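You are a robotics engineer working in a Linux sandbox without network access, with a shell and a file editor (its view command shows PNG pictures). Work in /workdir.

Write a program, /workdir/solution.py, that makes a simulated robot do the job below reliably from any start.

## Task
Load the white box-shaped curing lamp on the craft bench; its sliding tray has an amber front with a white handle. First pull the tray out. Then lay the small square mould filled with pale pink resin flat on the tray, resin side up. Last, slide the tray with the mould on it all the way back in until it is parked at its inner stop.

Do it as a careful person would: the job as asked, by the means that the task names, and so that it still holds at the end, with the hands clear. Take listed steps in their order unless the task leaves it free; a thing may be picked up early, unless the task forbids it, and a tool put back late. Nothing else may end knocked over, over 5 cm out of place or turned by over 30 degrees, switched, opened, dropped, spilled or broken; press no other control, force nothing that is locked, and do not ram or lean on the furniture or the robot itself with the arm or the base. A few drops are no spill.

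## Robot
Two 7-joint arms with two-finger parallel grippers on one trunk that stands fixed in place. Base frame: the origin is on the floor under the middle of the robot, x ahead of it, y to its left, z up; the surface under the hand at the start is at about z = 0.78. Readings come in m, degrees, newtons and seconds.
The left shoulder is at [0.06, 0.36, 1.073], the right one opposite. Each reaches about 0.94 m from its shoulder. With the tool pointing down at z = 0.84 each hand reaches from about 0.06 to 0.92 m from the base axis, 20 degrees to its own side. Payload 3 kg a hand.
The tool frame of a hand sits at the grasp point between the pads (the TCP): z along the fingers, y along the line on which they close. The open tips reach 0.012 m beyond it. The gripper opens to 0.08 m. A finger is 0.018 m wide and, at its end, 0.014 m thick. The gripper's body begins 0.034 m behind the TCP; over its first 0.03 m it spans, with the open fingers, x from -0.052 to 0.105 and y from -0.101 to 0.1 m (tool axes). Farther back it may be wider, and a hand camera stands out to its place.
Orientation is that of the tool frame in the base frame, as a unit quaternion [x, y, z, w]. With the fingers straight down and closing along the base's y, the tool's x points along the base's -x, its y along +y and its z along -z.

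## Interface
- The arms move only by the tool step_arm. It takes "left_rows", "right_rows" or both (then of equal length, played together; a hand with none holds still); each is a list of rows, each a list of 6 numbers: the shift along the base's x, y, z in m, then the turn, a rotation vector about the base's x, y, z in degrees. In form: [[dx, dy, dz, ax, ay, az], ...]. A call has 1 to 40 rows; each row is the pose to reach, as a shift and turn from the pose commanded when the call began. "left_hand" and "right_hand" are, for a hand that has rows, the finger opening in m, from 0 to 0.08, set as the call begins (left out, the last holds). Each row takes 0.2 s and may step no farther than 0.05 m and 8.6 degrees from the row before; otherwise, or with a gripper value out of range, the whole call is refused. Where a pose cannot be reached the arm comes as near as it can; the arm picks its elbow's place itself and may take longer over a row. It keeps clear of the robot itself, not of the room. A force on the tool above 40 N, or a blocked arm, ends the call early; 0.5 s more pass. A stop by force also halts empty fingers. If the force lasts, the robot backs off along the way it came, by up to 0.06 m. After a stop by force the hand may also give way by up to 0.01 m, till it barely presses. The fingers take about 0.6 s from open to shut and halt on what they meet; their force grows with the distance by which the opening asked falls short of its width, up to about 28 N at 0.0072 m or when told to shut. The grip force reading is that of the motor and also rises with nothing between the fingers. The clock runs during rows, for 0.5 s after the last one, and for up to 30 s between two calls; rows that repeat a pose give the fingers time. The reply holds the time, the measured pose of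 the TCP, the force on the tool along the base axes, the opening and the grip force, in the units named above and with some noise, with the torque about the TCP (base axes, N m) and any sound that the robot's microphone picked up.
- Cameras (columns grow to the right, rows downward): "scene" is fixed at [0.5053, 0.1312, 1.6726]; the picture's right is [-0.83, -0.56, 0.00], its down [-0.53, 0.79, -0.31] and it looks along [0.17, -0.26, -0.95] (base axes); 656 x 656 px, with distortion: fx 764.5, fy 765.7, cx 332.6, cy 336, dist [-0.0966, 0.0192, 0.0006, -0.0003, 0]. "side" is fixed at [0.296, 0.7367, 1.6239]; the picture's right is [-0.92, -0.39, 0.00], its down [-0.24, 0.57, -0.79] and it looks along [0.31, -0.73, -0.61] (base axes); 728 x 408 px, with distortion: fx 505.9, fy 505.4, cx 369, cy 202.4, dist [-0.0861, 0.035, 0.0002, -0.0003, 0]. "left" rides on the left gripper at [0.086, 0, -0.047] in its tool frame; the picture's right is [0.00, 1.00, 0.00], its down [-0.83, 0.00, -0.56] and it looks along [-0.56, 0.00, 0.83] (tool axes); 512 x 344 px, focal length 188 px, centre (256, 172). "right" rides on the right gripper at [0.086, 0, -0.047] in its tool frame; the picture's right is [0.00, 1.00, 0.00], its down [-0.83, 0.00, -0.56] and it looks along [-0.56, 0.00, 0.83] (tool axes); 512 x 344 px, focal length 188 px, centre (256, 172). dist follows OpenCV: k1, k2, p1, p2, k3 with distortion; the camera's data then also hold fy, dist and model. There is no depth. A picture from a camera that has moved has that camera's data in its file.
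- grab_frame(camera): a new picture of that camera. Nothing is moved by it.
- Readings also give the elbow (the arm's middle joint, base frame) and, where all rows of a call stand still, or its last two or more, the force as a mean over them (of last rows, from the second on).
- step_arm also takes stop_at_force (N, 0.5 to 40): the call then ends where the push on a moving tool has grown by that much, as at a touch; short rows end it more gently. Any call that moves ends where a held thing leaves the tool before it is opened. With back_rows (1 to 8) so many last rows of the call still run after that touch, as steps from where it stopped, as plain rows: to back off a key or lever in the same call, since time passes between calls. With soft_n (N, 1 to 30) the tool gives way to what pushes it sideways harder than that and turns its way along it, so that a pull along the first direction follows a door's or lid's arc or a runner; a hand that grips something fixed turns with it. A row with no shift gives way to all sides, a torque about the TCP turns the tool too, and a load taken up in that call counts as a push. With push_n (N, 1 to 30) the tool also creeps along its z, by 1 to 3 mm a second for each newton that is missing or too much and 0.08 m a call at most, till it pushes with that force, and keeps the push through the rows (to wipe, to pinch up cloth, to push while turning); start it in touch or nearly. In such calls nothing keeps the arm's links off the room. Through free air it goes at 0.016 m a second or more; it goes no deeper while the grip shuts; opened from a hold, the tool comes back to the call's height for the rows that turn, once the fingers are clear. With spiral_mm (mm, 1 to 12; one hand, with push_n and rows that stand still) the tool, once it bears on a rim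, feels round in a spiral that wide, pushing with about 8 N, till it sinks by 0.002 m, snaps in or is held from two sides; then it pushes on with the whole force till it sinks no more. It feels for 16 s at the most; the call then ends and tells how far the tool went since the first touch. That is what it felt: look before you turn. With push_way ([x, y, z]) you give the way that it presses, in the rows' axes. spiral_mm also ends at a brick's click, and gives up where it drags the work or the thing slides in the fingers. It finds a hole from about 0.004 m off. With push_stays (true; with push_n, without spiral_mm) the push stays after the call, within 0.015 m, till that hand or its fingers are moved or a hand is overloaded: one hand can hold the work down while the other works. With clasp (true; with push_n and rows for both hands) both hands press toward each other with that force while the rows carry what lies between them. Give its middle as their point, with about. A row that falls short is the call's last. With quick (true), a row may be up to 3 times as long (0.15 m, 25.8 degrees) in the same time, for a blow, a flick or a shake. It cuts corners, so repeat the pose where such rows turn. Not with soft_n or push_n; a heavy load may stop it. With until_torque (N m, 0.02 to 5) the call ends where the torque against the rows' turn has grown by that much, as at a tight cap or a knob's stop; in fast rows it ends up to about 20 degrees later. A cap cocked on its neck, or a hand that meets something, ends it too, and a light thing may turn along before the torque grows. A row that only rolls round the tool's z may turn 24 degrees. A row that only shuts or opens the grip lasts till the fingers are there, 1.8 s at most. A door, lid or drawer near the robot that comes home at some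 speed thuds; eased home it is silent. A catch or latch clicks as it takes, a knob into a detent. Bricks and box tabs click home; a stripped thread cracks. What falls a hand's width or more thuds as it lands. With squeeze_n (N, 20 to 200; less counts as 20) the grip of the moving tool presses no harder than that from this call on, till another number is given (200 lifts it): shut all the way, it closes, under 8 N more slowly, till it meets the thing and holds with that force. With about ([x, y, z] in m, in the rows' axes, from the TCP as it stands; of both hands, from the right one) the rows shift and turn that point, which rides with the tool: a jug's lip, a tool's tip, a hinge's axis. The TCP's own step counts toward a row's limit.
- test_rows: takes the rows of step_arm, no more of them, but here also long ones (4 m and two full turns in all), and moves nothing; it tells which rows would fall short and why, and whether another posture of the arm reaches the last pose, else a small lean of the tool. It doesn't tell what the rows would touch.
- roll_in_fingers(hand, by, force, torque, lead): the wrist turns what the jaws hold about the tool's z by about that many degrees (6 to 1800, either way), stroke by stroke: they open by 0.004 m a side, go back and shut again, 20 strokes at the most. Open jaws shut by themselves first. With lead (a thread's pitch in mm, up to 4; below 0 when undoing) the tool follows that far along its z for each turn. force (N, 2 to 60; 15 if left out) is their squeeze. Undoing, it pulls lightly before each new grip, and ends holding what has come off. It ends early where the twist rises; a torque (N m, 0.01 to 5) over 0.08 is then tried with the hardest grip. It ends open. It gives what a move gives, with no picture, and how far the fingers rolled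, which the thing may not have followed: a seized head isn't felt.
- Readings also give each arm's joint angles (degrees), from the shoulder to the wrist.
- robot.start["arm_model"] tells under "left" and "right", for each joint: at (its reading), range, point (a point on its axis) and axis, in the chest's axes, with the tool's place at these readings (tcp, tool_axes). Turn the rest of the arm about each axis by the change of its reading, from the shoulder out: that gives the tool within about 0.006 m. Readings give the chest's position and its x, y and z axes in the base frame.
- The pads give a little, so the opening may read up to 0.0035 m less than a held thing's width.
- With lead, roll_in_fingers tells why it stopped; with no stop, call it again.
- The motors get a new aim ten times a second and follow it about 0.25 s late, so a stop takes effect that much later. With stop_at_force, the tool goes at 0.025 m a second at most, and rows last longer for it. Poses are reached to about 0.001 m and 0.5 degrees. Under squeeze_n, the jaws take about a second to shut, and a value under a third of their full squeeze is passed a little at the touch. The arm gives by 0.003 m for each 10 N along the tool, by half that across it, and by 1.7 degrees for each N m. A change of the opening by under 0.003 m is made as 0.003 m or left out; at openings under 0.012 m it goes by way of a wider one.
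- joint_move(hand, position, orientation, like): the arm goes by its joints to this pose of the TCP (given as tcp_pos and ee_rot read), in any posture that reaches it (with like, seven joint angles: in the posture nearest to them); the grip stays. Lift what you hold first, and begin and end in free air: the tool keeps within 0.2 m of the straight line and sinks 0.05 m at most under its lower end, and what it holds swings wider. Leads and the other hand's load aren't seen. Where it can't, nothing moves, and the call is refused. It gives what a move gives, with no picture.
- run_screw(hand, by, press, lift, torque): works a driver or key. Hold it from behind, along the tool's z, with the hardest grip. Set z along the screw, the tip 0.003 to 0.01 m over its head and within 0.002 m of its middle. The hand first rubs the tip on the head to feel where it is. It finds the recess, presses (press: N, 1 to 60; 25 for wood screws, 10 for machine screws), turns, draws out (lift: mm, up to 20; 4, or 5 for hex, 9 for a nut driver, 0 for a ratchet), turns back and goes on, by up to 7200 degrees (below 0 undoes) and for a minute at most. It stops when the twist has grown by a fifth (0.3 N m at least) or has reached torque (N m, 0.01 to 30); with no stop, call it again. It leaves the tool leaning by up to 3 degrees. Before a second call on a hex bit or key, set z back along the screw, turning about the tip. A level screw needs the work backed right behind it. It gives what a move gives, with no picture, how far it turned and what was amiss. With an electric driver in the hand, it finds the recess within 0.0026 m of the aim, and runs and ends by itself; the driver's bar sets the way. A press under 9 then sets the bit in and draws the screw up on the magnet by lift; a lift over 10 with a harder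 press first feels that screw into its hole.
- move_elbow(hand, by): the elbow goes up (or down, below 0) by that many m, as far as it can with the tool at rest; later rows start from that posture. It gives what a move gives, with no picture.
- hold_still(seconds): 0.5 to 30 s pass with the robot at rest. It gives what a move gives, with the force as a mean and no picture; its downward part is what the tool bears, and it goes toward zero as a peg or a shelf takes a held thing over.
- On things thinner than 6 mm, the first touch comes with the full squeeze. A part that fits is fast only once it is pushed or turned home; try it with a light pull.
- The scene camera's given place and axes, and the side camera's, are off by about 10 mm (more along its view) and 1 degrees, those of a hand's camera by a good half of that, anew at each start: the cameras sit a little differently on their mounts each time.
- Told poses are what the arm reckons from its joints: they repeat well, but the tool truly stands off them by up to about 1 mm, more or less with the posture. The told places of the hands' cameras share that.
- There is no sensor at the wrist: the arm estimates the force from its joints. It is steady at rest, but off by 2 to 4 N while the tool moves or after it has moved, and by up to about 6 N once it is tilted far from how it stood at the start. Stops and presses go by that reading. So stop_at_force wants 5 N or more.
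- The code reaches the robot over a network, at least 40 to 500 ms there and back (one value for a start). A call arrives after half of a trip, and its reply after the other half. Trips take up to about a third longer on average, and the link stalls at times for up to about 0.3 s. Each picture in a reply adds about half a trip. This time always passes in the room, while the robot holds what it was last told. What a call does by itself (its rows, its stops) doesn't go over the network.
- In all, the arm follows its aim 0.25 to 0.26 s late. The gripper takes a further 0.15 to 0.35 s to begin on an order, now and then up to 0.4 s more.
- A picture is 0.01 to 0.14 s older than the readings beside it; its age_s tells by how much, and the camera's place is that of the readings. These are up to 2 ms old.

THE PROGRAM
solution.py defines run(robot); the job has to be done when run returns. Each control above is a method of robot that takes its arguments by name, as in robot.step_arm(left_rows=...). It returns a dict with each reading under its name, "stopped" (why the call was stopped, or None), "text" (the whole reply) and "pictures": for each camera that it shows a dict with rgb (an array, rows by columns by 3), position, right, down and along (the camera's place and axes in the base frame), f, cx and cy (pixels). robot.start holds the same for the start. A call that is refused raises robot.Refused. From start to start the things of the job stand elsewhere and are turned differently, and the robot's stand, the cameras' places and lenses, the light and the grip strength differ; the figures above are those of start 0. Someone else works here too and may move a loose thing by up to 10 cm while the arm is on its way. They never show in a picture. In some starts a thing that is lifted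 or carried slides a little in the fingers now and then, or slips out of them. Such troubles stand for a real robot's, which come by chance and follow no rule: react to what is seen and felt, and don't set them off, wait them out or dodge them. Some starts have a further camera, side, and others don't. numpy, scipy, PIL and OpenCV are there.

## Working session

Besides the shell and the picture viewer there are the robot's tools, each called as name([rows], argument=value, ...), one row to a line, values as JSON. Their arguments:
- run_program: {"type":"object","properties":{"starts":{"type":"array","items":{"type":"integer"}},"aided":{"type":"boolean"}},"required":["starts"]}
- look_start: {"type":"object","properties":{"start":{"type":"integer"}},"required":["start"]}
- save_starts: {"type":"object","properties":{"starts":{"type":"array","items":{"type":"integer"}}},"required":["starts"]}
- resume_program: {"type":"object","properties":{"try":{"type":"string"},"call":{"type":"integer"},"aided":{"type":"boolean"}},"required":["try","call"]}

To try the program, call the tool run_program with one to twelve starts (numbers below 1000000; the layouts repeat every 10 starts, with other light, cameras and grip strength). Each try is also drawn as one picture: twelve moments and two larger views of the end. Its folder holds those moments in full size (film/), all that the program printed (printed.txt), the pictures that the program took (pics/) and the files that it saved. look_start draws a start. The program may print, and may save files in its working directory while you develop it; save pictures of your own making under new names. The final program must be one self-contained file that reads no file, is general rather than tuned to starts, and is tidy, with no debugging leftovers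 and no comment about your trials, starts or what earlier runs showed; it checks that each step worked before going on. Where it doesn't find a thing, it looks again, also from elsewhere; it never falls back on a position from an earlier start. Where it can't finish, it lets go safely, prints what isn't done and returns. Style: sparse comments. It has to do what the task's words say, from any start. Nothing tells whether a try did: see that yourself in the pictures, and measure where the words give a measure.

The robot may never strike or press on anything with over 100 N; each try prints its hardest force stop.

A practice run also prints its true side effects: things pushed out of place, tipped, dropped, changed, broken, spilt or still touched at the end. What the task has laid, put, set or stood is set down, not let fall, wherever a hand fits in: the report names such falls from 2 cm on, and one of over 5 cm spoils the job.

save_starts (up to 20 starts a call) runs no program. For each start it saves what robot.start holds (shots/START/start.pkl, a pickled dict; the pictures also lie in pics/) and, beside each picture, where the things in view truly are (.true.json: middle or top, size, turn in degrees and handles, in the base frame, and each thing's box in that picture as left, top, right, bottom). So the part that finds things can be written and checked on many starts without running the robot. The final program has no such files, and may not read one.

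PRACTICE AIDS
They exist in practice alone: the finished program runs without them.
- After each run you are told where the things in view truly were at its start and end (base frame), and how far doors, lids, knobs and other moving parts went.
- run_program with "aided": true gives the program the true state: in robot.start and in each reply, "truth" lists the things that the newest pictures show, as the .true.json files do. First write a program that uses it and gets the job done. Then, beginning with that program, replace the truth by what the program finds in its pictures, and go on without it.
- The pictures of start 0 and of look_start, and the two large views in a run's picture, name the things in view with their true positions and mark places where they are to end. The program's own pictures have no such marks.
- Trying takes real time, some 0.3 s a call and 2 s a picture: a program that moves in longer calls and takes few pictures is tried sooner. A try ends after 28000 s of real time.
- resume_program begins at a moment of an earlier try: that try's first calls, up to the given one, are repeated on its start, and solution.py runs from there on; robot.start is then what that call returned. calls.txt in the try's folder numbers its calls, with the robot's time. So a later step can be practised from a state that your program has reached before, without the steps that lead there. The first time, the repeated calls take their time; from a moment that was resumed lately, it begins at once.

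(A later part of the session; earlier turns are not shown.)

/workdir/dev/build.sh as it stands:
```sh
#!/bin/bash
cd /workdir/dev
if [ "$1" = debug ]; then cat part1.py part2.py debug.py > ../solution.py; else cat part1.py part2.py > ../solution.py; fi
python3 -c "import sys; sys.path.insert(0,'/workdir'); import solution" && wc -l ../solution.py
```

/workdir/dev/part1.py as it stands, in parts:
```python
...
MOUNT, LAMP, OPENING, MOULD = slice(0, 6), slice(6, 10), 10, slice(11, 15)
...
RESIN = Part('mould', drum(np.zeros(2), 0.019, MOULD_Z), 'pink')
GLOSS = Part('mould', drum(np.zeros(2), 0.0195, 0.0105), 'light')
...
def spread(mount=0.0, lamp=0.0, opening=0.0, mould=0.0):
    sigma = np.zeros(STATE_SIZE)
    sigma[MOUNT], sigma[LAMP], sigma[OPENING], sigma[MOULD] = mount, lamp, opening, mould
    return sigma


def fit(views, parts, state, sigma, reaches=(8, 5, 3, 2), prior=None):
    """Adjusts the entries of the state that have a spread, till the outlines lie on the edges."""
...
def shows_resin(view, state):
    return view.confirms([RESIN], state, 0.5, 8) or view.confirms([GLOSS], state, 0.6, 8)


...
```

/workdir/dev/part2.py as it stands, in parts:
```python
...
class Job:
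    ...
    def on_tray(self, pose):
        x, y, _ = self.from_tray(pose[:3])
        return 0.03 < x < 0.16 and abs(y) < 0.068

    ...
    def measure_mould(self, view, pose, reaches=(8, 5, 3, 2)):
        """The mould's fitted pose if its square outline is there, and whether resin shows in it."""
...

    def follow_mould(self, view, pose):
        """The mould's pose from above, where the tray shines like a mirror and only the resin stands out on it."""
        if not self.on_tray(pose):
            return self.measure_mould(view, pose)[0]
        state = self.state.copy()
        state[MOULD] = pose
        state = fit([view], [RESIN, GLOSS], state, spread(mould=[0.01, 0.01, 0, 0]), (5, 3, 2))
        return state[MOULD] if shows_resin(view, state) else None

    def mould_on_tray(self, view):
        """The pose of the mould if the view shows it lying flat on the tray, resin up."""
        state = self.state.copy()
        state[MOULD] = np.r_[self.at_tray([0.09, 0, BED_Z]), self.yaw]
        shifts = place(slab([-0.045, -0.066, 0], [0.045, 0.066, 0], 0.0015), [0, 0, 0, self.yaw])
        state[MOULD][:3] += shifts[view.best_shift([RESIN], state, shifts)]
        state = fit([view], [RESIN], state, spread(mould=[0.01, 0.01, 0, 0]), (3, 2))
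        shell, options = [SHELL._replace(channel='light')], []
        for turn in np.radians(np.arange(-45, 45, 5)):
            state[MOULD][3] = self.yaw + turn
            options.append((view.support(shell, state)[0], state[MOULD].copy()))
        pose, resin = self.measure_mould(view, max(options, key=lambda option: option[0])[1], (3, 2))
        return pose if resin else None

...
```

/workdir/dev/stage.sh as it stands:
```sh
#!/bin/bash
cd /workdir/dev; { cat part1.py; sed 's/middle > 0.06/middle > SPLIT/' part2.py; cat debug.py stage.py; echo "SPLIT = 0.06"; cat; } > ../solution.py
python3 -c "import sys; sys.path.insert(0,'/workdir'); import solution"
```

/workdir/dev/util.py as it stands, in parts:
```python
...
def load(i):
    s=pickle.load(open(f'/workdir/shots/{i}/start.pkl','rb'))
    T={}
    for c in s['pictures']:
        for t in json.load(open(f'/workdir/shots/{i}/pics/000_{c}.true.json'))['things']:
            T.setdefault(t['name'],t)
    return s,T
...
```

```bash
cd /workdir && sed -n 74,130p runs/038_start39/log.txt | cut -c1-200; python3 - <<'E'
import pickle, numpy as np, cv2
s=pickle.load(open('runs/038_start39/shots.pkl','rb'))
t=pickle.load(open('runs/037_start34/shots.pkl','rb'))
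g=lambda x: np.asarray(x['pic']['rgb'])[...,::-1].copy()
cv2.imwrite('/tmp/a.png',np.vstack([np.hstack([g(s[21]),g(s[22])]),np.hstack([g(t[19]),g(t[20])])]))
E
```

```text
  test every row is in reach
  > plan_grasp Grasp(tilt=20, yaw=np.float64(0.42086420524972934), lead=-0.014)
60.3 pick_mould [0.5474, -0.1303, 0.8675] F [-1.8, -1.0, 1.0] g 0.0799 M[0.605, -0.103, 0.785] 115.0 t0 T0.1129 [0.719, -0.001, 0.81] L[0.936, -0.001, 0.822] -90.0 t0 
  shot 16 pick_mould right
  > measure_mould (array([ 0.6068, -0.1045,  0.7814,  0.4193]), True)
61.5 pick_mould [0.5941, -0.1117, 0.8284] F [-2.8, -1.4, 0.7] g 0.0799 M[0.605, -0.103, 0.785] 115.0 t0 T0.1129 [0.719, -0.001, 0.81] L[0.936, -0.001, 0.822] -90.0 t0 
  shot 17 pick_mould right
  > measure_mould (array([ 0.6066, -0.1039,  0.7814,  0.4169]), True)
63.0 pick_mould [0.5942, -0.1093, 0.8112] F [-1.7, 0.4, 0.5] g 0.068 M[0.605, -0.103, 0.785] 115.0 t0 T0.1129 [0.719, -0.001, 0.81] L[0.936, -0.001, 0.822] -90.0 t0 
65.1 lower_to [0.5931, -0.1092, 0.798] F [-2.4, -0.2, 1.1] g 0.068 M[0.605, -0.103, 0.785] 115.0 t0 T0.1129 [0.719, -0.001, 0.81] L[0.936, -0.001, 0.822] -90.0 t0 
67.1 grip [0.5932, -0.1093, 0.7981] F [-2.3, -0.2, 3.7] g 0.0464 M[0.605, -0.104, 0.786] 114.0 t0 T0.1129 [0.719, -0.001, 0.81] L[0.936, -0.001, 0.822] -90.0 t0 
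68.3 rise_to [0.5937, -0.11, 0.8175] F [-1.4, -0.6, -0.5] g 0.0464 M[0.605, -0.104, 0.805] 114.0 t0 T0.1129 [0.719, -0.001, 0.81] L[0.936, -0.001, 0.822] -90.0 t0 
69.9 carry [0.6454, -0.0482, 0.8187] F [-0.1, 0.1, 1.8] g 0.0464 M[0.658, -0.048, 0.806] 90.0 t1 T0.1129 [0.719, -0.001, 0.81] L[0.936, -0.001, 0.822] -90.0 t0 
  shot 18 approach_tray right
73.4 carry [0.822, -0.0503, 0.82] F [-1.0, 0.5, 0.3] g 0.0464 M[0.834, -0.05, 0.806] 90.0 t5 T0.1129 [0.719, -0.001, 0.81] L[0.936, -0.001, 0.822] -90.0 t0 
75.5 lower_to [0.8214, -0.0502, 0.8103] F [-2.0, 0.7, 2.9] g 0.0464 M[0.834, -0.05, 0.796] 90.0 t4 T0.1129 [0.719, -0.001, 0.81] L[0.936, -0.001, 0.822] -90.0 t0 stopped in row 7 (right hand): the for
77.5 grip [0.8213, -0.0502, 0.8103] F [-2.2, 0.6, 2.4] g 0.0684 M[0.833, -0.05, 0.794] 90.0 t0 T0.1129 [0.719, -0.001, 0.81] L[0.936, -0.001, 0.822] -90.0 t0 
79.0 let_go [0.8206, -0.0511, 0.8701] F [-0.9, -1.1, -0.3] g 0.0684 M[0.833, -0.05, 0.794] 90.0 t0 T0.1129 [0.719, -0.001, 0.81] L[0.936, -0.001, 0.822] -90.0 t0 
79.8 rise_to [0.8208, -0.0504, 0.8808] F [-1.4, -0.1, 0.4] g 0.0684 M[0.833, -0.05, 0.794] 90.0 t0 T0.1129 [0.719, -0.001, 0.81] L[0.936, -0.001, 0.822] -90.0 t0 
81.2 survey_lamp [0.7176, -0.0027, 0.9421] F [0.8, 0.5, 0.3] g 0.0799 M[0.833, -0.05, 0.794] 90.0 t0 T0.1129 [0.719, -0.001, 0.81] L[0.936, -0.001, 0.822] -90.0 t0 
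  shot 19 survey_lamp right
  > survey_lamp  H [ 0.7186 -0.0015  0.8114] yaw -0.52 open 115.3 drag -1.1 mount [ 4.  -3.9 -9.5  0.6  0.6  0.2]
82.8 hover_at_handle [0.6889, -0.0011, 0.8511] F [-0.7, -0.4, 0.5] g 0.0799 M[0.833, -0.05, 0.794] 90.0 t0 T0.1129 [0.719, -0.001, 0.81] L[0.936, -0.001, 0.822] -90.0 t0 
  shot 20 hover_at_handle right
  > hover_at_handle  H [ 0.7204 -0.0022  0.8114] yaw -0.48 open 113.1 drag -1.1 mount [ 4.  -3.9 -9.5  0.6  0.6  0.2]
  > measure_mould (array([ 0.8342, -0.0519,  0.7904, -0.0028]), True)
  > mould_on_tray [ 0.8342 -0.0519  0.7904 -0.0028]
84.4 rise_to [0.6887, -0.001, 0.9118] F [-0.6, 0.0, -1.0] g 0.0799 M[0.833, -0.05, 0.794] 90.0 t0 T0.1129 [0.719, -0.001, 0.81] L[0.936, -0.001, 0.822] -90.0 t0 
  test every row is in reach
  test every row is in reach
  test every row is in reach
  test every row is in reach
  test every row is in reach
  > plan_grasp Grasp(tilt=20, yaw=np.float64(-0.002802177730345856), lead=np.float64(-0.01))
86.3 pick_mould [0.8143, -0.0511, 0.8882] F [-1.3, 1.3, 1.1] g 0.0799 M[0.833, -0.05, 0.794] 90.0 t0 T0.1129 [0.719, -0.001, 0.81] L[0.936, -0.001, 0.822] -90.0 t0 
  shot 21 pick_mould right
  > measure_mould (array([ 0.8356, -0.0518,  0.7904,  0.002 ]), True)
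87.6 pick_mould [0.8257, -0.052, 0.8359] F [-2.2, -0.7, -0.1] g 0.0799 M[0.833, -0.05, 0.794] 90.0 t0 T0.1129 [0.719, -0.001, 0.81] L[0.936, -0.001, 0.822] -90.0 t0 
  shot 22 pick_mould right
  > measure_mould (array([ 0.8349, -0.0515,  0.7904,  0.0056]), False)
89.2 pick_mould [0.8255, -0.0518, 0.8204] F [-2.0, -0.5, 1.2] g 0.068 M[0.833, -0.05, 0.794] 90.0 t0 T0.1129 [0.719, -0.001, 0.81] L[0.936, -0.001, 0.822] -90.0 t0 
91.2 lower_to [0.8245, -0.0514, 0.807] F [-0.3, 0.6, 1.3] g 0.068 M[0.833, -0.05, 0.794] 90.0 t0 T0.1129 [0.719, -0.001, 0.81] L[0.936, -0.001, 0.822] -90.0 t0 
93.2 grip [0.8244, -0.0515, 0.8063] F [-1.4, 0.3, 1.4] g 0.0464 M[0.833, -0.051, 0.795] 90.0 t0 T0.1129 [0.719, -0.001, 0.81] L[0.936, -0.001, 0.822] -90.0 t0 
94.2 rise_to [0.8242, -0.0518, 0.8174] F [-1.4, -0.1, 0.0] g 0.0464 M[0.833, -0.051, 0.806] 90.0 t0 T0.1129 [0.719, -0.001, 0.81] L[0.936, -0.001, 0.822] -90.0 t0 
95.4 carry [0.8215, -0.0024, 0.819] F [-1.2, -2.4, -0.1] g 0.0464 M[0.83, -0.002, 0.807] 90.0 t0 T0.1129 [0.719, -0.001, 0.81] L[0.936, -0.001, 0.822] -90.0 t0 
97.4 lower_to [0.8219, -0.0033, 0.8064] F [-0.2, 1.1, 0.9] g 0.0464 M[0.831, -0.003, 0.795] 90.0 t0 T0.1129 [0.719, -0.001, 0.81] L[0.936, -0.001, 0.822] -90.0 t0 
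99.4 grip [0.8219, -0.0033, 0.8055] F [0.2, 0.3, 1.1] g 0.0684 M[0.831, -0.003, 0.794] 90.0 t0 T0.1129 [0.719, -0.001, 0.81] L[0.936, -0.001, 0.822] -90.0 t0 
100.8 let_go [0.821, -0.0028, 0.8648] F [-0.6, -0.1, -0.1] g 0.0684 M[0.831, -0.003, 0.794] 90.0 t0 T0.1129 [0.719, -0.001, 0.81] L[0.936, -0.001, 0.822] -90.0 t0 
101.6 rise_to [0.821, -0.0032, 0.8818] F [-1.8, -0.9, -0.7] g 0.0684 M[0.831, -0.003, 0.794] 90.0 t0 T0.1129 [0.719, -0.001, 0.81] L[0.936, -0.001, 0.822] -90.0 t0 
103.2 survey_lamp [0.7175, -0.0018, 0.9421] F [-2.5, 1.5, -0.4] g 0.0799 M[0.831, -0.003, 0.794] 90.0 t0 T0.1129 [0.719, -0.001, 0.81] L[0.936, -0.001, 0.822] -90.0 t0 
  shot 23 survey_lamp right
  > survey_lamp  H [ 0.7196 -0.0014  0.8114] yaw -0.63 open 114.2 drag -1.1 mount [ 4.  -3.9 -9.5  0.6  0.6  0.2]
104.8 hover_at_handle [0.6901, -0.0009, 0.8516] F [-1.2, 1.3, -1.6] g 0.0799 M[0.831, -0.003, 0.794] 90.0 t0 T0.1129 [0.719, -0.001, 0.81] L[0.936, -0.001, 0.822] -90.0 t0 
  shot 24 hover_at_handle right
  > hover_at_handle  H [ 0.7204 -0.0026  0.8114] yaw -0.50 open 113.1 drag -1.1 mount [ 4.  -3.9 -9.5  0.6  0.6  0.2]
  > measure_mould (array([ 0.8321, -0.0057,  0.7904, -0.0067]), True)
  > mould_on_tray [ 0.8321 -0.0057  0.7904 -0.0067]
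```

View /tmp/a.png

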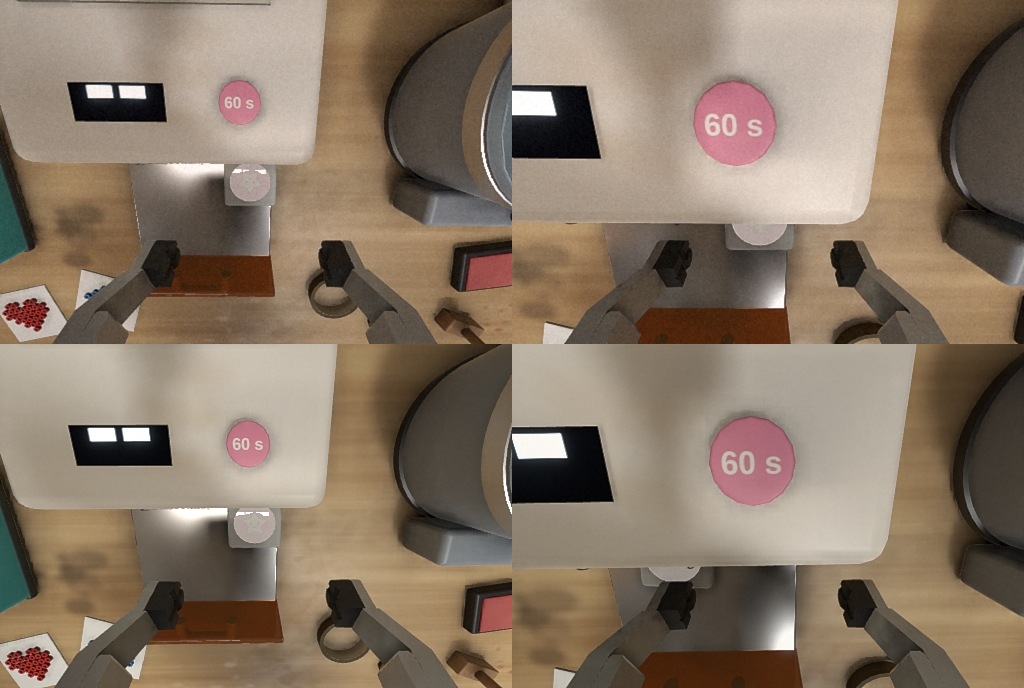

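```bash
cd /workdir && python3 - <<'E'
p='dev/part2.py'
s=open(p).read()
old=s[s.index('    def follow_mould(self, view, pose):'):s.index('    def mould_on_tray(self, view):')]
new='''    def follow_mould(self, view, pose):
        """The mould's pose from above; where the tray mirrors the lights, only the resin stands out."""
        found, _ = self.measure_mould(view, pose)
        if found is not None or not self.on_tray(pose):
            return found
        state = self.state.copy()
        state[MOULD] = pose
        state = fit([view], [RESIN, GLOSS], state, spread(mould=[0.01, 0.01, 0, 0]), (5, 3, 2))
        return state[MOULD] if shows_resin(view, state) else None

'''
s=s.replace(old,new)
open(p,'w').write(s)
E
dev/stage.sh <<'E'
CASES=[(0.625,-0.04,dict(offset=[0,0.046,0],lead=0.015)),(0.565,-0.213,dict(lead=0.021,offset=[0,-0.048,0])),(0.463,-0.143,dict(lead=-0.01,offset=[0,-0.047,0]))]
E
```

```text
(no output)
```

run_program(starts=[36,20,24], aided=true)

```text
start 36: the program ran to its end; ended at 146 s after 109 calls; force stops 0; side effects: none; picture: runs/039_start36/film.png
truly, at the start (base frame, m): curing tray middle [0.894, -0.1, 0.797], slid to 0.0 (shut 0.0, open 0.115); filled resin mould middle [0.565, -0.213, 0.785], turned 93.0 degrees; heart bead board middle [0.652, 0.125, 0.783], turned -76.0 degrees; brooch middle [0.642, -0.32, 0.785], turned -90.0 degrees; fish bead board middle [0.672, 0.025, 0.783], turned -109.0 degrees; rubber stamp middle [0.645, -0.41, 0.812], turned -112.0 degrees; label roll middle [0.688, 0.218, 0.805], turned -90.0 degrees; heat press heat dial middle [0.782, 0.126, 0.838], turned to 0.0 degrees (shut 0.0, open 180.0); label roll middle [0.638, 0.27, 0.805], turned -90.0 degrees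; bangle middle [0.69, -0.25, 0.786], turned -90.0 degrees; heat press switch middle [0.774, 0.265, 0.83], turned to -0.0 degrees (shut 0.0, open 20.0); spent label roll middle [0.648, 0.338, 0.805], turned -90.0 degrees; ink pad middle [0.73, -0.43, 0.787], turned -81.0 degrees; heat press middle [0.883, 0.19, 0.821], turned -90.0 degrees; order card middle [0.69, -0.55, 0.78], turned -90.0 degrees; ultrasonic cleaner start button middle [0.814, -0.378, 0.828], slid to -0.0 (shut 0.0, open 0.002)
truly, at the end (base frame, m): curing tray middle [0.894, -0.101, 0.797], slid to 0.0 (shut 0.0, open 0.115); filled resin mould middle [0.913, -0.1, 0.794], turned 90.0 degrees; fish bead board middle [0.672, 0.025, 0.783], turned -109.0 degrees; uv lamp start button middle [0.895, -0.146, 0.865], slid to -0.0 (shut 0.0, open 0.002); bangle middle [0.69, -0.25, 0.786], turned -90.0 degrees; heat press heat dial middle [0.782, 0.126, 0.838], turned to 0.0 degrees (shut 0.0, open 180.0); brooch middle [0.642, -0.32, 0.785], turned -90.0 degrees; heart bead board middle [0.652, 0.125, 0.783], turned -76.0 degrees; uv lamp middle [0.935, -0.101, 0.822], turned -91.0 degrees; ultrasonic cleaner start button middle [0.814, -0.378, 0.828], slid to -0.0 (shut 0.0, open 0.002); ultrasonic cleaner lid middle [0.894, -0.35, 0.869], turned to -0.0 degrees (shut 0.0, open 100.0); spent label roll middle [0.648, 0.338, 0.805], turned -90.0 degrees; rubber stamp middle [0.645, -0.41, 0.812], turned -112.0 degrees; press lever middle [0.783, 0.53, 0.996], turned to -0.0 degrees (shut 0.0, open 32.0); label roll middle [0.688, 0.218, 0.805], turned -90.0 degrees; pin back middle [0.66, 0.425, 0.786], turned -90.0 degrees
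truly, parts that move: curing tray slides from 0 (shut) to 115 (open) mm: 0 at the start, 0 to 113.6 on the way, 0 at the end; heat press heat dial turns from 0 (shut) to 180 (open) degrees: 0 at the start, 0 to 0 on the way, 0 at the end; heat press switch turns from 0 (shut) to 20 (open) degrees: -0 at the start, -0 to -0 on the way, -0 at the end; ultrasonic cleaner start button slides from 0 (shut) to 2 (open) mm: -0 at the start, -0 to -0 on the way, -0 at the end; press lever turns from 0 (shut) to 32 (open) degrees: -0 at the start, -0 to -0 on the way, -0 at the end; ultrasonic cleaner lid turns from 0 (shut) to 100 (open) degrees: -0 at the start, -0 to -0 on the way, -0 at the end; uv lamp start button slides from 0 (shut) to 2 (open) mm: -0 at the start, -0 to -0 on the way, -0 at the end; heat press lid turns from 0 (shut) to 92 (open) degrees: 92 at the start, 92 to 92 on the way, 92 at the end
case {'lead': 0.021, 'offset': [0, -0.048, 0]}
Done.

start 20: the program ran to its end; ended at 130 s after 101 calls; force stops 0; side effects: none; picture: runs/039_start20/film.png
truly, at the start (base frame, m): curing tray middle [0.944, -0.05, 0.797], slid to 0.0 (shut 0.0, open 0.115); filled resin mould middle [0.625, -0.04, 0.785], turned -98.0 degrees; label roll middle [0.688, 0.32, 0.805], turned -90.0 degrees; heart bead board middle [0.702, 0.175, 0.783], turned -76.0 degrees; rubber stamp middle [0.695, -0.36, 0.812], turned -112.0 degrees; label roll middle [0.738, 0.268, 0.805], turned -90.0 degrees; brooch middle [0.692, -0.27, 0.785], turned -90.0 degrees; spent label roll middle [0.698, 0.388, 0.805], turned -90.0 degrees; fish bead board middle [0.722, 0.075, 0.783], turned -109.0 degrees; bangle middle [0.74, -0.2, 0.786], turned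 -90.0 degrees; heat press heat dial middle [0.832, 0.176, 0.838], turned to 0.0 degrees (shut 0.0, open 180.0); ink pad middle [0.78, -0.38, 0.787], turned -81.0 degrees; heat press switch middle [0.824, 0.315, 0.83], turned to -0.0 degrees (shut 0.0, open 20.0); ultrasonic cleaner start button middle [0.864, -0.328, 0.828], slid to -0.0 (shut 0.0, open 0.002); order card middle [0.74, -0.5, 0.78], turned -90.0 degrees; pin back middle [0.71, 0.475, 0.786], turned -90.0 degrees
truly, at the end (base frame, m): curing tray middle [0.944, -0.051, 0.797], slid to 0.0 (shut 0.0, open 0.115); filled resin mould middle [0.955, -0.077, 0.794], turned -90.0 degrees; fish bead board middle [0.722, 0.075, 0.783], turned -109.0 degrees; uv lamp start button middle [0.944, -0.096, 0.865], slid to -0.0 (shut 0.0, open 0.002); bangle middle [0.74, -0.2, 0.786], turned -90.0 degrees; heat press heat dial middle [0.832, 0.176, 0.838], turned to 0.0 degrees (shut 0.0, open 180.0); heart bead board middle [0.702, 0.175, 0.783], turned -76.0 degrees; uv lamp middle [0.985, -0.051, 0.822], turned -91.0 degrees; brooch middle [0.692, -0.27, 0.785], turned -90.0 degrees; ultrasonic cleaner start button middle [0.864, -0.328, 0.828], slid to -0.0 (shut 0.0, open 0.002); ultrasonic cleaner lid middle [0.944, -0.3, 0.869], turned to -0.0 degrees (shut 0.0, open 100.0); label roll middle [0.738, 0.268, 0.805], turned -90.0 degrees; rubber stamp middle [0.695, -0.36, 0.812], turned -112.0 degrees; ultrasonic cleaner middle [0.94, -0.3, 0.823], turned -90.0 degrees; spent label roll middle [0.698, 0.388, 0.805], turned -90.0 degrees; label roll middle [0.688, 0.32, 0.805], turned -90.0 degrees
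truly, parts that move: curing tray slides from 0 (shut) to 115 (open) mm: 0 at the start, 0 to 113.2 on the way, 0 at the end; heat press heat dial turns from 0 (shut) to 180 (open) degrees: 0 at the start, 0 to 0 on the way, 0 at the end; heat press switch turns from 0 (shut) to 20 (open) degrees: -0 at the start, -0 to -0 on the way, -0 at the end; ultrasonic cleaner start button slides from 0 (shut) to 2 (open) mm: -0 at the start, -0 to -0 on the way, -0 at the end; ultrasonic cleaner lid turns from 0 (shut) to 100 (open) degrees: -0 at the start, -0 to -0 on the way, -0 at the end; calculator clear key slides from 0 (shut) to 2 (open) mm: -0 at the start, -0 to -0 on the way, -0 at the end; press lever turns from 0 (shut) to 32 (open) degrees: -0 at the start, -0 to -0 on the way, -0 at the end; uv lamp start button slides from 0 (shut) to 2 (open) mm: -0 at the start, -0 to -0 on the way, -0 at the end
case {'offset': [0, 0.046, 0], 'lead': 0.015}
Done.

start 24: the program ran to its end; ended at 174 s after 108 calls; force stops 0; side effects: none; picture: runs/039_start24/film.png
truly, at the start (base frame, m): curing tray middle [0.894, -0.05, 0.797], slid to 0.0 (shut 0.0, open 0.115); filled resin mould middle [0.463, -0.143, 0.785], turned -78.0 degrees; heart bead board middle [0.652, 0.175, 0.783], turned -76.0 degrees; fish bead board middle [0.672, 0.075, 0.783], turned -109.0 degrees; label roll middle [0.688, 0.268, 0.805], turned -90.0 degrees; heat press heat dial middle [0.782, 0.176, 0.838], turned to 0.0 degrees (shut 0.0, open 180.0); label roll middle [0.638, 0.32, 0.805], turned -90.0 degrees; heat press switch middle [0.774, 0.315, 0.83], turned to -0.0 degrees (shut 0.0, open 20.0); spent label roll middle [0.648, 0.388, 0.805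], turned -90.0 degrees; rubber stamp middle [0.645, -0.36, 0.812], turned -112.0 degrees; brooch middle [0.642, -0.27, 0.785], turned -90.0 degrees; heat press middle [0.883, 0.24, 0.821], turned -90.0 degrees; bangle middle [0.69, -0.2, 0.786], turned -90.0 degrees; ink pad middle [0.73, -0.38, 0.787], turned -81.0 degrees; pin back middle [0.66, 0.475, 0.786], turned -90.0 degrees; ultrasonic cleaner start button middle [0.814, -0.328, 0.828], slid to -0.0 (shut 0.0, open 0.002)
truly, at the end (base frame, m): curing tray middle [0.893, -0.052, 0.797], slid to 0.0 (shut 0.0, open 0.115); filled resin mould middle [0.941, -0.053, 0.794], turned -90.0 degrees; fish bead board middle [0.672, 0.075, 0.783], turned -109.0 degrees; bangle middle [0.69, -0.2, 0.786], turned -90.0 degrees; uv lamp start button middle [0.894, -0.097, 0.865], slid to -0.0 (shut 0.0, open 0.002); heat press heat dial middle [0.782, 0.176, 0.838], turned to 0.0 degrees (shut 0.0, open 180.0); brooch middle [0.642, -0.27, 0.785], turned -90.0 degrees; uv lamp middle [0.934, -0.053, 0.822], turned -90.0 degrees; heart bead board middle [0.652, 0.175, 0.783], turned -76.0 degrees; spent label roll middle [0.648, 0.388, 0.805], turned -90.0 degrees; ultrasonic cleaner start button middle [0.814, -0.328, 0.828], slid to -0.0 (shut 0.0, open 0.002); ultrasonic cleaner lid middle [0.894, -0.3, 0.869], turned to -0.0 degrees (shut 0.0, open 100.0); label roll middle [0.638, 0.32, 0.805], turned -90.0 degrees; rubber stamp middle [0.645, -0.36, 0.812], turned -112.0 degrees; ultrasonic cleaner middle [0.89, -0.3, 0.823], turned -90.0 degrees; label roll middle [0.688, 0.268, 0.805], turned -90.0 degrees
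truly, parts that move: curing tray slides from 0 (shut) to 115 (open) mm: 0 at the start, 0 to 114.1 on the way, 0 at the end; heat press heat dial turns from 0 (shut) to 180 (open) degrees: 0 at the start, 0 to 0 on the way, 0 at the end; heat press switch turns from 0 (shut) to 20 (open) degrees: -0 at the start, -0 to -0 on the way, -0 at the end; ultrasonic cleaner start button slides from 0 (shut) to 2 (open) mm: -0 at the start, -0 to -0 on the way, -0 at the end; ultrasonic cleaner lid turns from 0 (shut) to 100 (open) degrees: -0 at the start, -0 to -0 on the way, -0 at the end; uv lamp start button slides from 0 (shut) to 2 (open) mm: -0 at the start, -0 to -0 on the way, -0 at the end
case {'lead': -0.01, 'offset': [0, -0.047, 0]}
Done.
```

```bash
cd /workdir && grep -v "test\|shot" runs/039_start20/log.txt | awk '$1>58 || /^ /' | sed -n 18,70p | cut -c1-170; dev/build.sh; awk 'length>120' solution.py; python3 -m pyflakes solution.py 2>&1 | head; grep -n "truth\|open(\|pickle" solution.py
```

```text
64.5 let_go [0.8724, -0.0985, 0.8666] F [0.1, 0.5, -0.1] g 0.0684 M[0.857, -0.097, 0.794] -91.0 t0 T0.1131 [0.767, -0.049, 0.81] L[0.984, -0.051, 0.822] -90.0 t0 
65.3 rise_to [0.8721, -0.0981, 0.8803] F [1.6, 1.7, -0.2] g 0.0684 M[0.857, -0.097, 0.794] -91.0 t0 T0.1131 [0.767, -0.049, 0.81] L[0.984, -0.051, 0.822] -90.0 t0 
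67.5 survey_lamp [0.7673, -0.051, 0.9402] F [0.2, 0.8, -0.5] g 0.0799 M[0.857, -0.097, 0.794] -91.0 t0 T0.1131 [0.767, -0.049, 0.81] L[0.984, -0.051, 0.822] -90.0 t0 
  > survey_lamp  H [ 0.7664 -0.0488  0.8106] yaw -1.02 open 114.8 drag 0.6 mount [-2.5  0.1  2.6  0.1  0.3  0.8]
69.2 hover_at_handle [0.7359, -0.0473, 0.8507] F [-0.6, 1.9, -0.6] g 0.0799 M[0.857, -0.097, 0.794] -91.0 t0 T0.1131 [0.767, -0.049, 0.81] L[0.984, -0.051, 0.822] -90.0 t
  > hover_at_handle  H [ 0.7679 -0.0502  0.8106] yaw -1.01 open 113.2 drag 0.6 mount [-2.5  0.1  2.6  0.1  0.3  0.8]
  > measure_mould (array([ 0.8575, -0.0992,  0.7896,  0.0057]), True)
  > mould_on_tray [ 0.8575 -0.0992  0.7896  0.0057]
71.4 rise_to [0.7357, -0.0473, 0.9105] F [-0.1, 1.2, -1.0] g 0.0799 M[0.857, -0.097, 0.794] -91.0 t0 T0.1131 [0.767, -0.049, 0.81] L[0.984, -0.051, 0.822] -90.0 t0 
  > plan_grasp Grasp(tilt=25, yaw=np.float64(0.005702514034780171), lead=np.float64(0.014617616944726616))
73.4 pick_mould [0.8615, -0.0996, 0.8874] F [-0.6, 0.6, -1.7] g 0.0799 M[0.857, -0.097, 0.794] -91.0 t0 T0.1131 [0.767, -0.049, 0.81] L[0.984, -0.051, 0.822] -90.0 t0 
  > measure_mould (array([ 0.8586, -0.0978,  0.7896, -0.018 ]), True)
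74.6 pick_mould [0.8744, -0.097, 0.8366] F [-0.2, 0.0, 0.2] g 0.0799 M[0.857, -0.097, 0.794] -91.0 t0 T0.1131 [0.767, -0.049, 0.81] L[0.984, -0.051, 0.822] -90.0 t0 
  > measure_mould (array([ 0.8577, -0.0977,  0.7896, -0.0364]), True)
76.2 pick_mould [0.872, -0.0987, 0.8195] F [-0.9, 0.8, -1.6] g 0.068 M[0.857, -0.097, 0.794] -91.0 t0 T0.1131 [0.767, -0.049, 0.81] L[0.984, -0.051, 0.822] -90.0 t0 
78.2 lower_to [0.8719, -0.0982, 0.8069] F [0.0, 0.6, -1.9] g 0.068 M[0.857, -0.097, 0.794] -91.0 t0 T0.1131 [0.767, -0.049, 0.81] L[0.984, -0.051, 0.822] -90.0 t0 
80.2 grip [0.8719, -0.098, 0.8064] F [0.6, 0.2, -1.4] g 0.0464 M[0.857, -0.097, 0.795] -91.0 t0 T0.1131 [0.767, -0.049, 0.81] L[0.984, -0.051, 0.822] -90.0 t0 
81.3 rise_to [0.8719, -0.098, 0.8171] F [0.9, -0.1, -1.4] g 0.0464 M[0.857, -0.097, 0.806] -91.0 t0 T0.1131 [0.767, -0.049, 0.81] L[0.984, -0.051, 0.822] -90.0 t0 
82.5 carry [0.8727, -0.0531, 0.8192] F [1.5, 1.0, -0.7] g 0.0464 M[0.858, -0.053, 0.808] -90.0 t1 T0.1131 [0.767, -0.049, 0.81] L[0.984, -0.051, 0.822] -90.0 t0 
84.5 lower_to [0.8734, -0.0514, 0.8062] F [0.6, 0.7, 0.5] g 0.0464 M[0.858, -0.051, 0.795] -90.0 t0 T0.1131 [0.767, -0.049, 0.81] L[0.984, -0.051, 0.822] -90.0 t0 
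86.5 grip [0.8734, -0.0515, 0.8056] F [0.5, 0.4, -0.4] g 0.0684 M[0.858, -0.051, 0.794] -90.0 t0 T0.1131 [0.767, -0.049, 0.81] L[0.984, -0.051, 0.822] -90.0 t0 
88.1 let_go [0.8736, -0.0519, 0.8657] F [-1.6, -0.3, -2.4] g 0.0684 M[0.858, -0.051, 0.794] -90.0 t0 T0.1131 [0.767, -0.049, 0.81] L[0.984, -0.051, 0.822] -90.0 t0 
89.1 rise_to [0.873, -0.0515, 0.8807] F [1.0, 0.9, -1.4] g 0.0684 M[0.858, -0.051, 0.794] -90.0 t0 T0.1131 [0.767, -0.049, 0.81] L[0.984, -0.051, 0.822] -90.0 t0 
91.3 survey_lamp [0.7663, -0.0501, 0.9397] F [0.6, -0.3, -1.3] g 0.0799 M[0.858, -0.051, 0.794] -90.0 t0 T0.1131 [0.767, -0.049, 0.81] L[0.984, -0.051, 0.822] -90.0 t0 
  > survey_lamp  H [ 0.7673 -0.049   0.8106] yaw -0.97 open 113.9 drag 0.6 mount [-2.5  0.1  2.6  0.1  0.3  0.8]
93.7 hover_at_handle [0.7361, -0.0489, 0.8514] F [0.8, 1.9, -1.9] g 0.0799 M[0.858, -0.051, 0.794] -90.0 t0 T0.1131 [0.767, -0.049, 0.81] L[0.984, -0.051, 0.822] -90.0 t0
  > hover_at_handle  H [ 0.7678 -0.0495  0.8106] yaw -0.91 open 113.1 drag 0.6 mount [-2.5  0.1  2.6  0.1  0.3  0.8]
  > measure_mould (array([ 0.8591, -0.0525,  0.7896, -0.025 ]), True)
  > mould_on_tray [ 0.8591 -0.0525  0.7896 -0.025 ]
95.7 take_handle [0.7718, -0.0494, 0.8144] F [-0.3, 2.3, -1.6] g 0.0799 M[0.841, -0.076, 0.794] -90.0 t0 T0.1131 [0.767, -0.049, 0.81] L[0.984, -0.051, 0.822] -90.0 t0 
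97.8 grip [0.7718, -0.0497, 0.8145] F [-0.3, 2.2, -1.5] g 0.059 M[0.841, -0.076, 0.794] -90.0 t0 T0.1131 [0.767, -0.049, 0.81] L[0.984, -0.051, 0.822] -90.0 t0 
100.8 stroke [0.782, -0.0492, 0.8155] F [1.0, 3.1, -0.5] g 0.059 M[0.851, -0.076, 0.794] -90.0 t0 T0.1036 [0.777, -0.049, 0.81] L[0.984, -0.051, 0.822] -91.0 t0 
  > measure_mould (array([ 0.8517, -0.0774,  0.7896, -0.008 ]), True)
  > mould_on_tray [ 0.8517 -0.0774  0.7896 -0.008 ]
  > follow_lamp  H [ 0.778  -0.0498  0.8106] yaw -0.92 open 103.2 drag 0.2 mount 
103.4 stroke [0.8015, -0.0499, 0.8156] F [1.9, 4.2, 0.6] g 0.059 M[0.871, -0.077, 0.794] -90.0 t0 T0.0838 [0.796, -0.049, 0.81] L[0.984, -0.051, 0.822] -91.0 t0 
  > measure_mould (array([ 0.8714, -0.078 ,  0.7896, -0.0054]), True)
  > mould_on_tray [ 0.8714 -0.078   0.7896 -0.0054]
  > follow_lamp  H [ 0.7975 -0.0502  0.8106] yaw -0.92 open 83.5 drag 0.5 mount 
106.1 stroke [0.8208, -0.0504, 0.8156] F [-0.4, 2.5, 2.8] g 0.059 M[0.89, -0.077, 0.794] -90.0 t0 T0.0643 [0.816, -0.05, 0.81] L[0.984, -0.051, 0.822] -90.0 t0 
  > follow_lamp  H [ 0.8168 -0.0504  0.8106] yaw -0.91 open 64.0 drag 0.7 mount 
108.7 stroke [0.8399, -0.0506, 0.8157] F [-0.1, 2.5, 2.3] g 0.059 M[0.909, -0.077, 0.794] -90.0 t0 T0.0453 [0.835, -0.05, 0.81] L[0.984, -0.051, 0.822] -90.0 t0 
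  > follow_lamp  H [ 0.8359 -0.0506  0.8106] yaw -0.90 open 44.7 drag 0.8 mount 
111.2 stroke [0.8593, -0.0507, 0.8153] F [1.2, 3.5, 1.6] g 0.059 M[0.928, -0.077, 0.794] -90.0 t0 T0.0259 [0.854, -0.05, 0.81] L[0.984, -0.051, 0.822] -90.0 t0 
  > follow_lamp  H [ 0.8553 -0.0504  0.8106] yaw -0.99 open 25.4 drag 0.7 mount 
113.9 stroke [0.8786, -0.0508, 0.8153] F [0.7, 4.0, 0.0] g 0.059 M[0.948, -0.077, 0.794] -90.0 t0 T0.0066 [0.873, -0.05, 0.81] L[0.984, -0.051, 0.822] -90.0 t0 
  > follow_lamp  H [ 0.8746 -0.0508  0.8106] yaw -1.02 open 6.5 drag 0.4 mount 
120.9 stroke [0.8862, -0.0507, 0.8146] F [-3.7, 2.2, 1.5] g 0.059 M[0.955, -0.077, 0.794] -90.0 t0 T-0.0 [0.881, -0.05, 0.81] L[0.985, -0.051, 0.822] -91.0 t0 
123.1 grip [0.8862, -0.0506, 0.8147] F [-0.8, 0.5, -0.9] g 0.0799 M[0.955, -0.077, 0.794] -90.0 t0 T-0.0 [0.881, -0.05, 0.81] L[0.985, -0.051, 0.822] -91.0 t0 
124.5 let_go [0.8573, -0.0515, 0.8553] F [0.2, 0.9, 0.0] g 0.0799 M[0.955, -0.077, 0.794] -90.0 t0 T0.0 [0.881, -0.05, 0.81] L[0.985, -0.051, 0.822] -91.0 t0 
125.3 hover_at_handle [0.8533, -0.05, 0.85] F [1.4, 1.1, -1.2] g 0.0799 M[0.955, -0.077, 0.794] -90.0 t0 T0.0 [0.881, -0.05, 0.81] L[0.985, -0.051, 0.822] -91.0 t0 
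  > hover_at_handle  H [ 0.8814 -0.051   0.8106] yaw -1.07 open 0.2 drag -0.1 mount [-2.5  0.1  2.6  0.1  0.3  0.8]
127.1 grip [0.8534, -0.0502, 0.85] F [1.3, 1.2, -0.9] g 0.0799 M[0.955, -0.077, 0.794] -90.0 t0 T0.0 [0.881, -0.05, 0.81] L[0.985, -0.051, 0.822] -91.0 t0 
1029 ../solution.py
python3.13: No module named pyflakes
```

```bash
cd /workdir && python3 - <<'E'
import glob,re,numpy as np
# jumps of the mould between two successive calls while the hand is open
for f in sorted(glob.glob('runs/*/log.txt')):
    prev=None
    for l in open(f):
        m=re.match(r'([\d.]+) (\S+) \[(.*?)\] F .* g ([\d.]+) M\[(.*?)\] (\S+) t(\d+) T(\S+) \[(.*?)\]',l)
        if not m: continue
        t,tag,p,g,M,yaw,tilt,T,H=m.groups()
        p,M,H=[np.array(eval('['+x+']')) for x in (p,M,H)]; g=float(g); T=float(T)
        if prev is not None and g>0.055 and prev[1]>0.055:
            d=M-prev[0]
            if M[2]>0.79 and prev[0][2]>0.79: d[0]+=T-prev[2]
            if np.hypot(*d[:2])>0.012 and tag!='stroke':
                print(f.split('/')[1],t,tag,'from',(prev[0]-H)[:2].round(3),prev[0][2],'to',(M-H)[:2].round(3),M[2],'tilt',tilt,'|d|',np.hypot(*d[:2]).round(3),'hand dist',np.linalg.norm(p-prev[0]).round(3),'T',T)
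        prev=(M,g,T)
E
```

```text
007_start20 43.5 pick_mould from [-0.14   0.009] 0.785 to [-0.117  0.015] 0.786 tilt 0 |d| 0.024 hand dist 0.043 T 0.115
007_start20 44.9 rise_to from [-0.117  0.015] 0.786 to [-0.086  0.023] 0.785 tilt 0 |d| 0.032 hand dist 0.095 T 0.115
007_start23 48.9 pick_mould from [-0.257  0.031] 0.785 to [-0.249  0.021] 0.786 tilt 0 |d| 0.013 hand dist 0.042 T 0.113
007_start23 50.6 rise_to from [-0.249  0.021] 0.786 to [-0.203 -0.032] 0.785 tilt 0 |d| 0.07 hand dist 0.094 T 0.113
008_start24 57.2 pick_mould from [-0.253 -0.093] 0.785 to [-0.227 -0.119] 0.785 tilt 0 |d| 0.037 hand dist 0.042 T 0.1145
008_start24 59.3 rise_to from [-0.227 -0.119] 0.785 to [-0.208 -0.139] 0.785 tilt 0 |d| 0.028 hand dist 0.101 T 0.1145
008_start28 143.1 slide_tray from [ 0.082 -0.006] 0.793 to [ 0.096 -0.008] 0.794 tilt 1 |d| 0.014 hand dist 0.078 T 0.1111
008_start28 170.0 slide_tray from [ 0.082 -0.008] 0.793 to [ 0.096 -0.008] 0.794 tilt 0 |d| 0.014 hand dist 0.079 T 0.111
008_start28 193.2 slide_tray from [ 0.082 -0.01 ] 0.793 to [ 0.096 -0.009] 0.794 tilt 1 |d| 0.014 hand dist 0.079 T 0.1104
008_start28 216.2 slide_tray from [ 0.083 -0.009] 0.794 to [ 0.096 -0.008] 0.794 tilt 1 |d| 0.013 hand dist 0.079 T 0.1094
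010_start28 57.0 pick_mould from [-0.21   0.005] 0.785 to [-0.275 -0.004] 0.785 tilt 0 |d| 0.066 hand dist 0.044 T 0.1141
010_start28 58.8 rise_to from [-0.275 -0.004] 0.785 to [-0.297 -0.008] 0.785 tilt 0 |d| 0.022 hand dist 0.12 T 0.1141
011_start3 56.9 pick_mould from [-0.253  0.029] 0.785 to [-0.303  0.012] 0.785 tilt 0 |d| 0.053 hand dist 0.043 T 0.1137
011_start5 78.9 slide_tray from [ 0.096 -0.001] 0.794 to [0.125 0.009] 0.794 tilt 0 |d| 0.031 hand dist 0.095 T 0.1132
012_start28 64.4 rise_to from [-0.208  0.006] 0.785 to [-0.142 -0.04 ] 0.785 tilt 0 |d| 0.08 hand dist 0.104 T 0.1148
012_start5 51.9 pick_mould from [-0.114 -0.052] 0.785 to [-0.158 -0.025] 0.785 tilt 0 |d| 0.052 hand dist 0.043 T 0.1109
023_start29 52.5 pick_mould from [-0.17  -0.103] 0.785 to [-0.207 -0.161] 0.785 tilt 0 |d| 0.069 hand dist 0.043 T 0.1145
023_start29 53.9 rise_to from [-0.207 -0.161] 0.785 to [-0.214 -0.172] 0.785 tilt 0 |d| 0.013 hand dist 0.12 T 0.1145
037_start34 96.2 pick_mould from [ 0.116 -0.049] 0.794 to [0.118 0.006] 0.794 tilt 0 |d| 0.055 hand dist 0.043 T 0.1113
038_start30 47.1 pick_mould from [-0.145  0.008] 0.785 to [-0.115  0.057] 0.785 tilt 0 |d| 0.057 hand dist 0.042 T 0.1117
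038_start39 49.8 pick_mould from [-0.174 -0.101] 0.785 to [-0.118 -0.102] 0.785 tilt 0 |d| 0.056 hand dist 0.044 T 0.1129
039_start20 95.7 take_handle from [ 0.091 -0.002] 0.794 to [ 0.074 -0.027] 0.794 tilt 0 |d| 0.03 hand dist 0.089 T 0.1131
```

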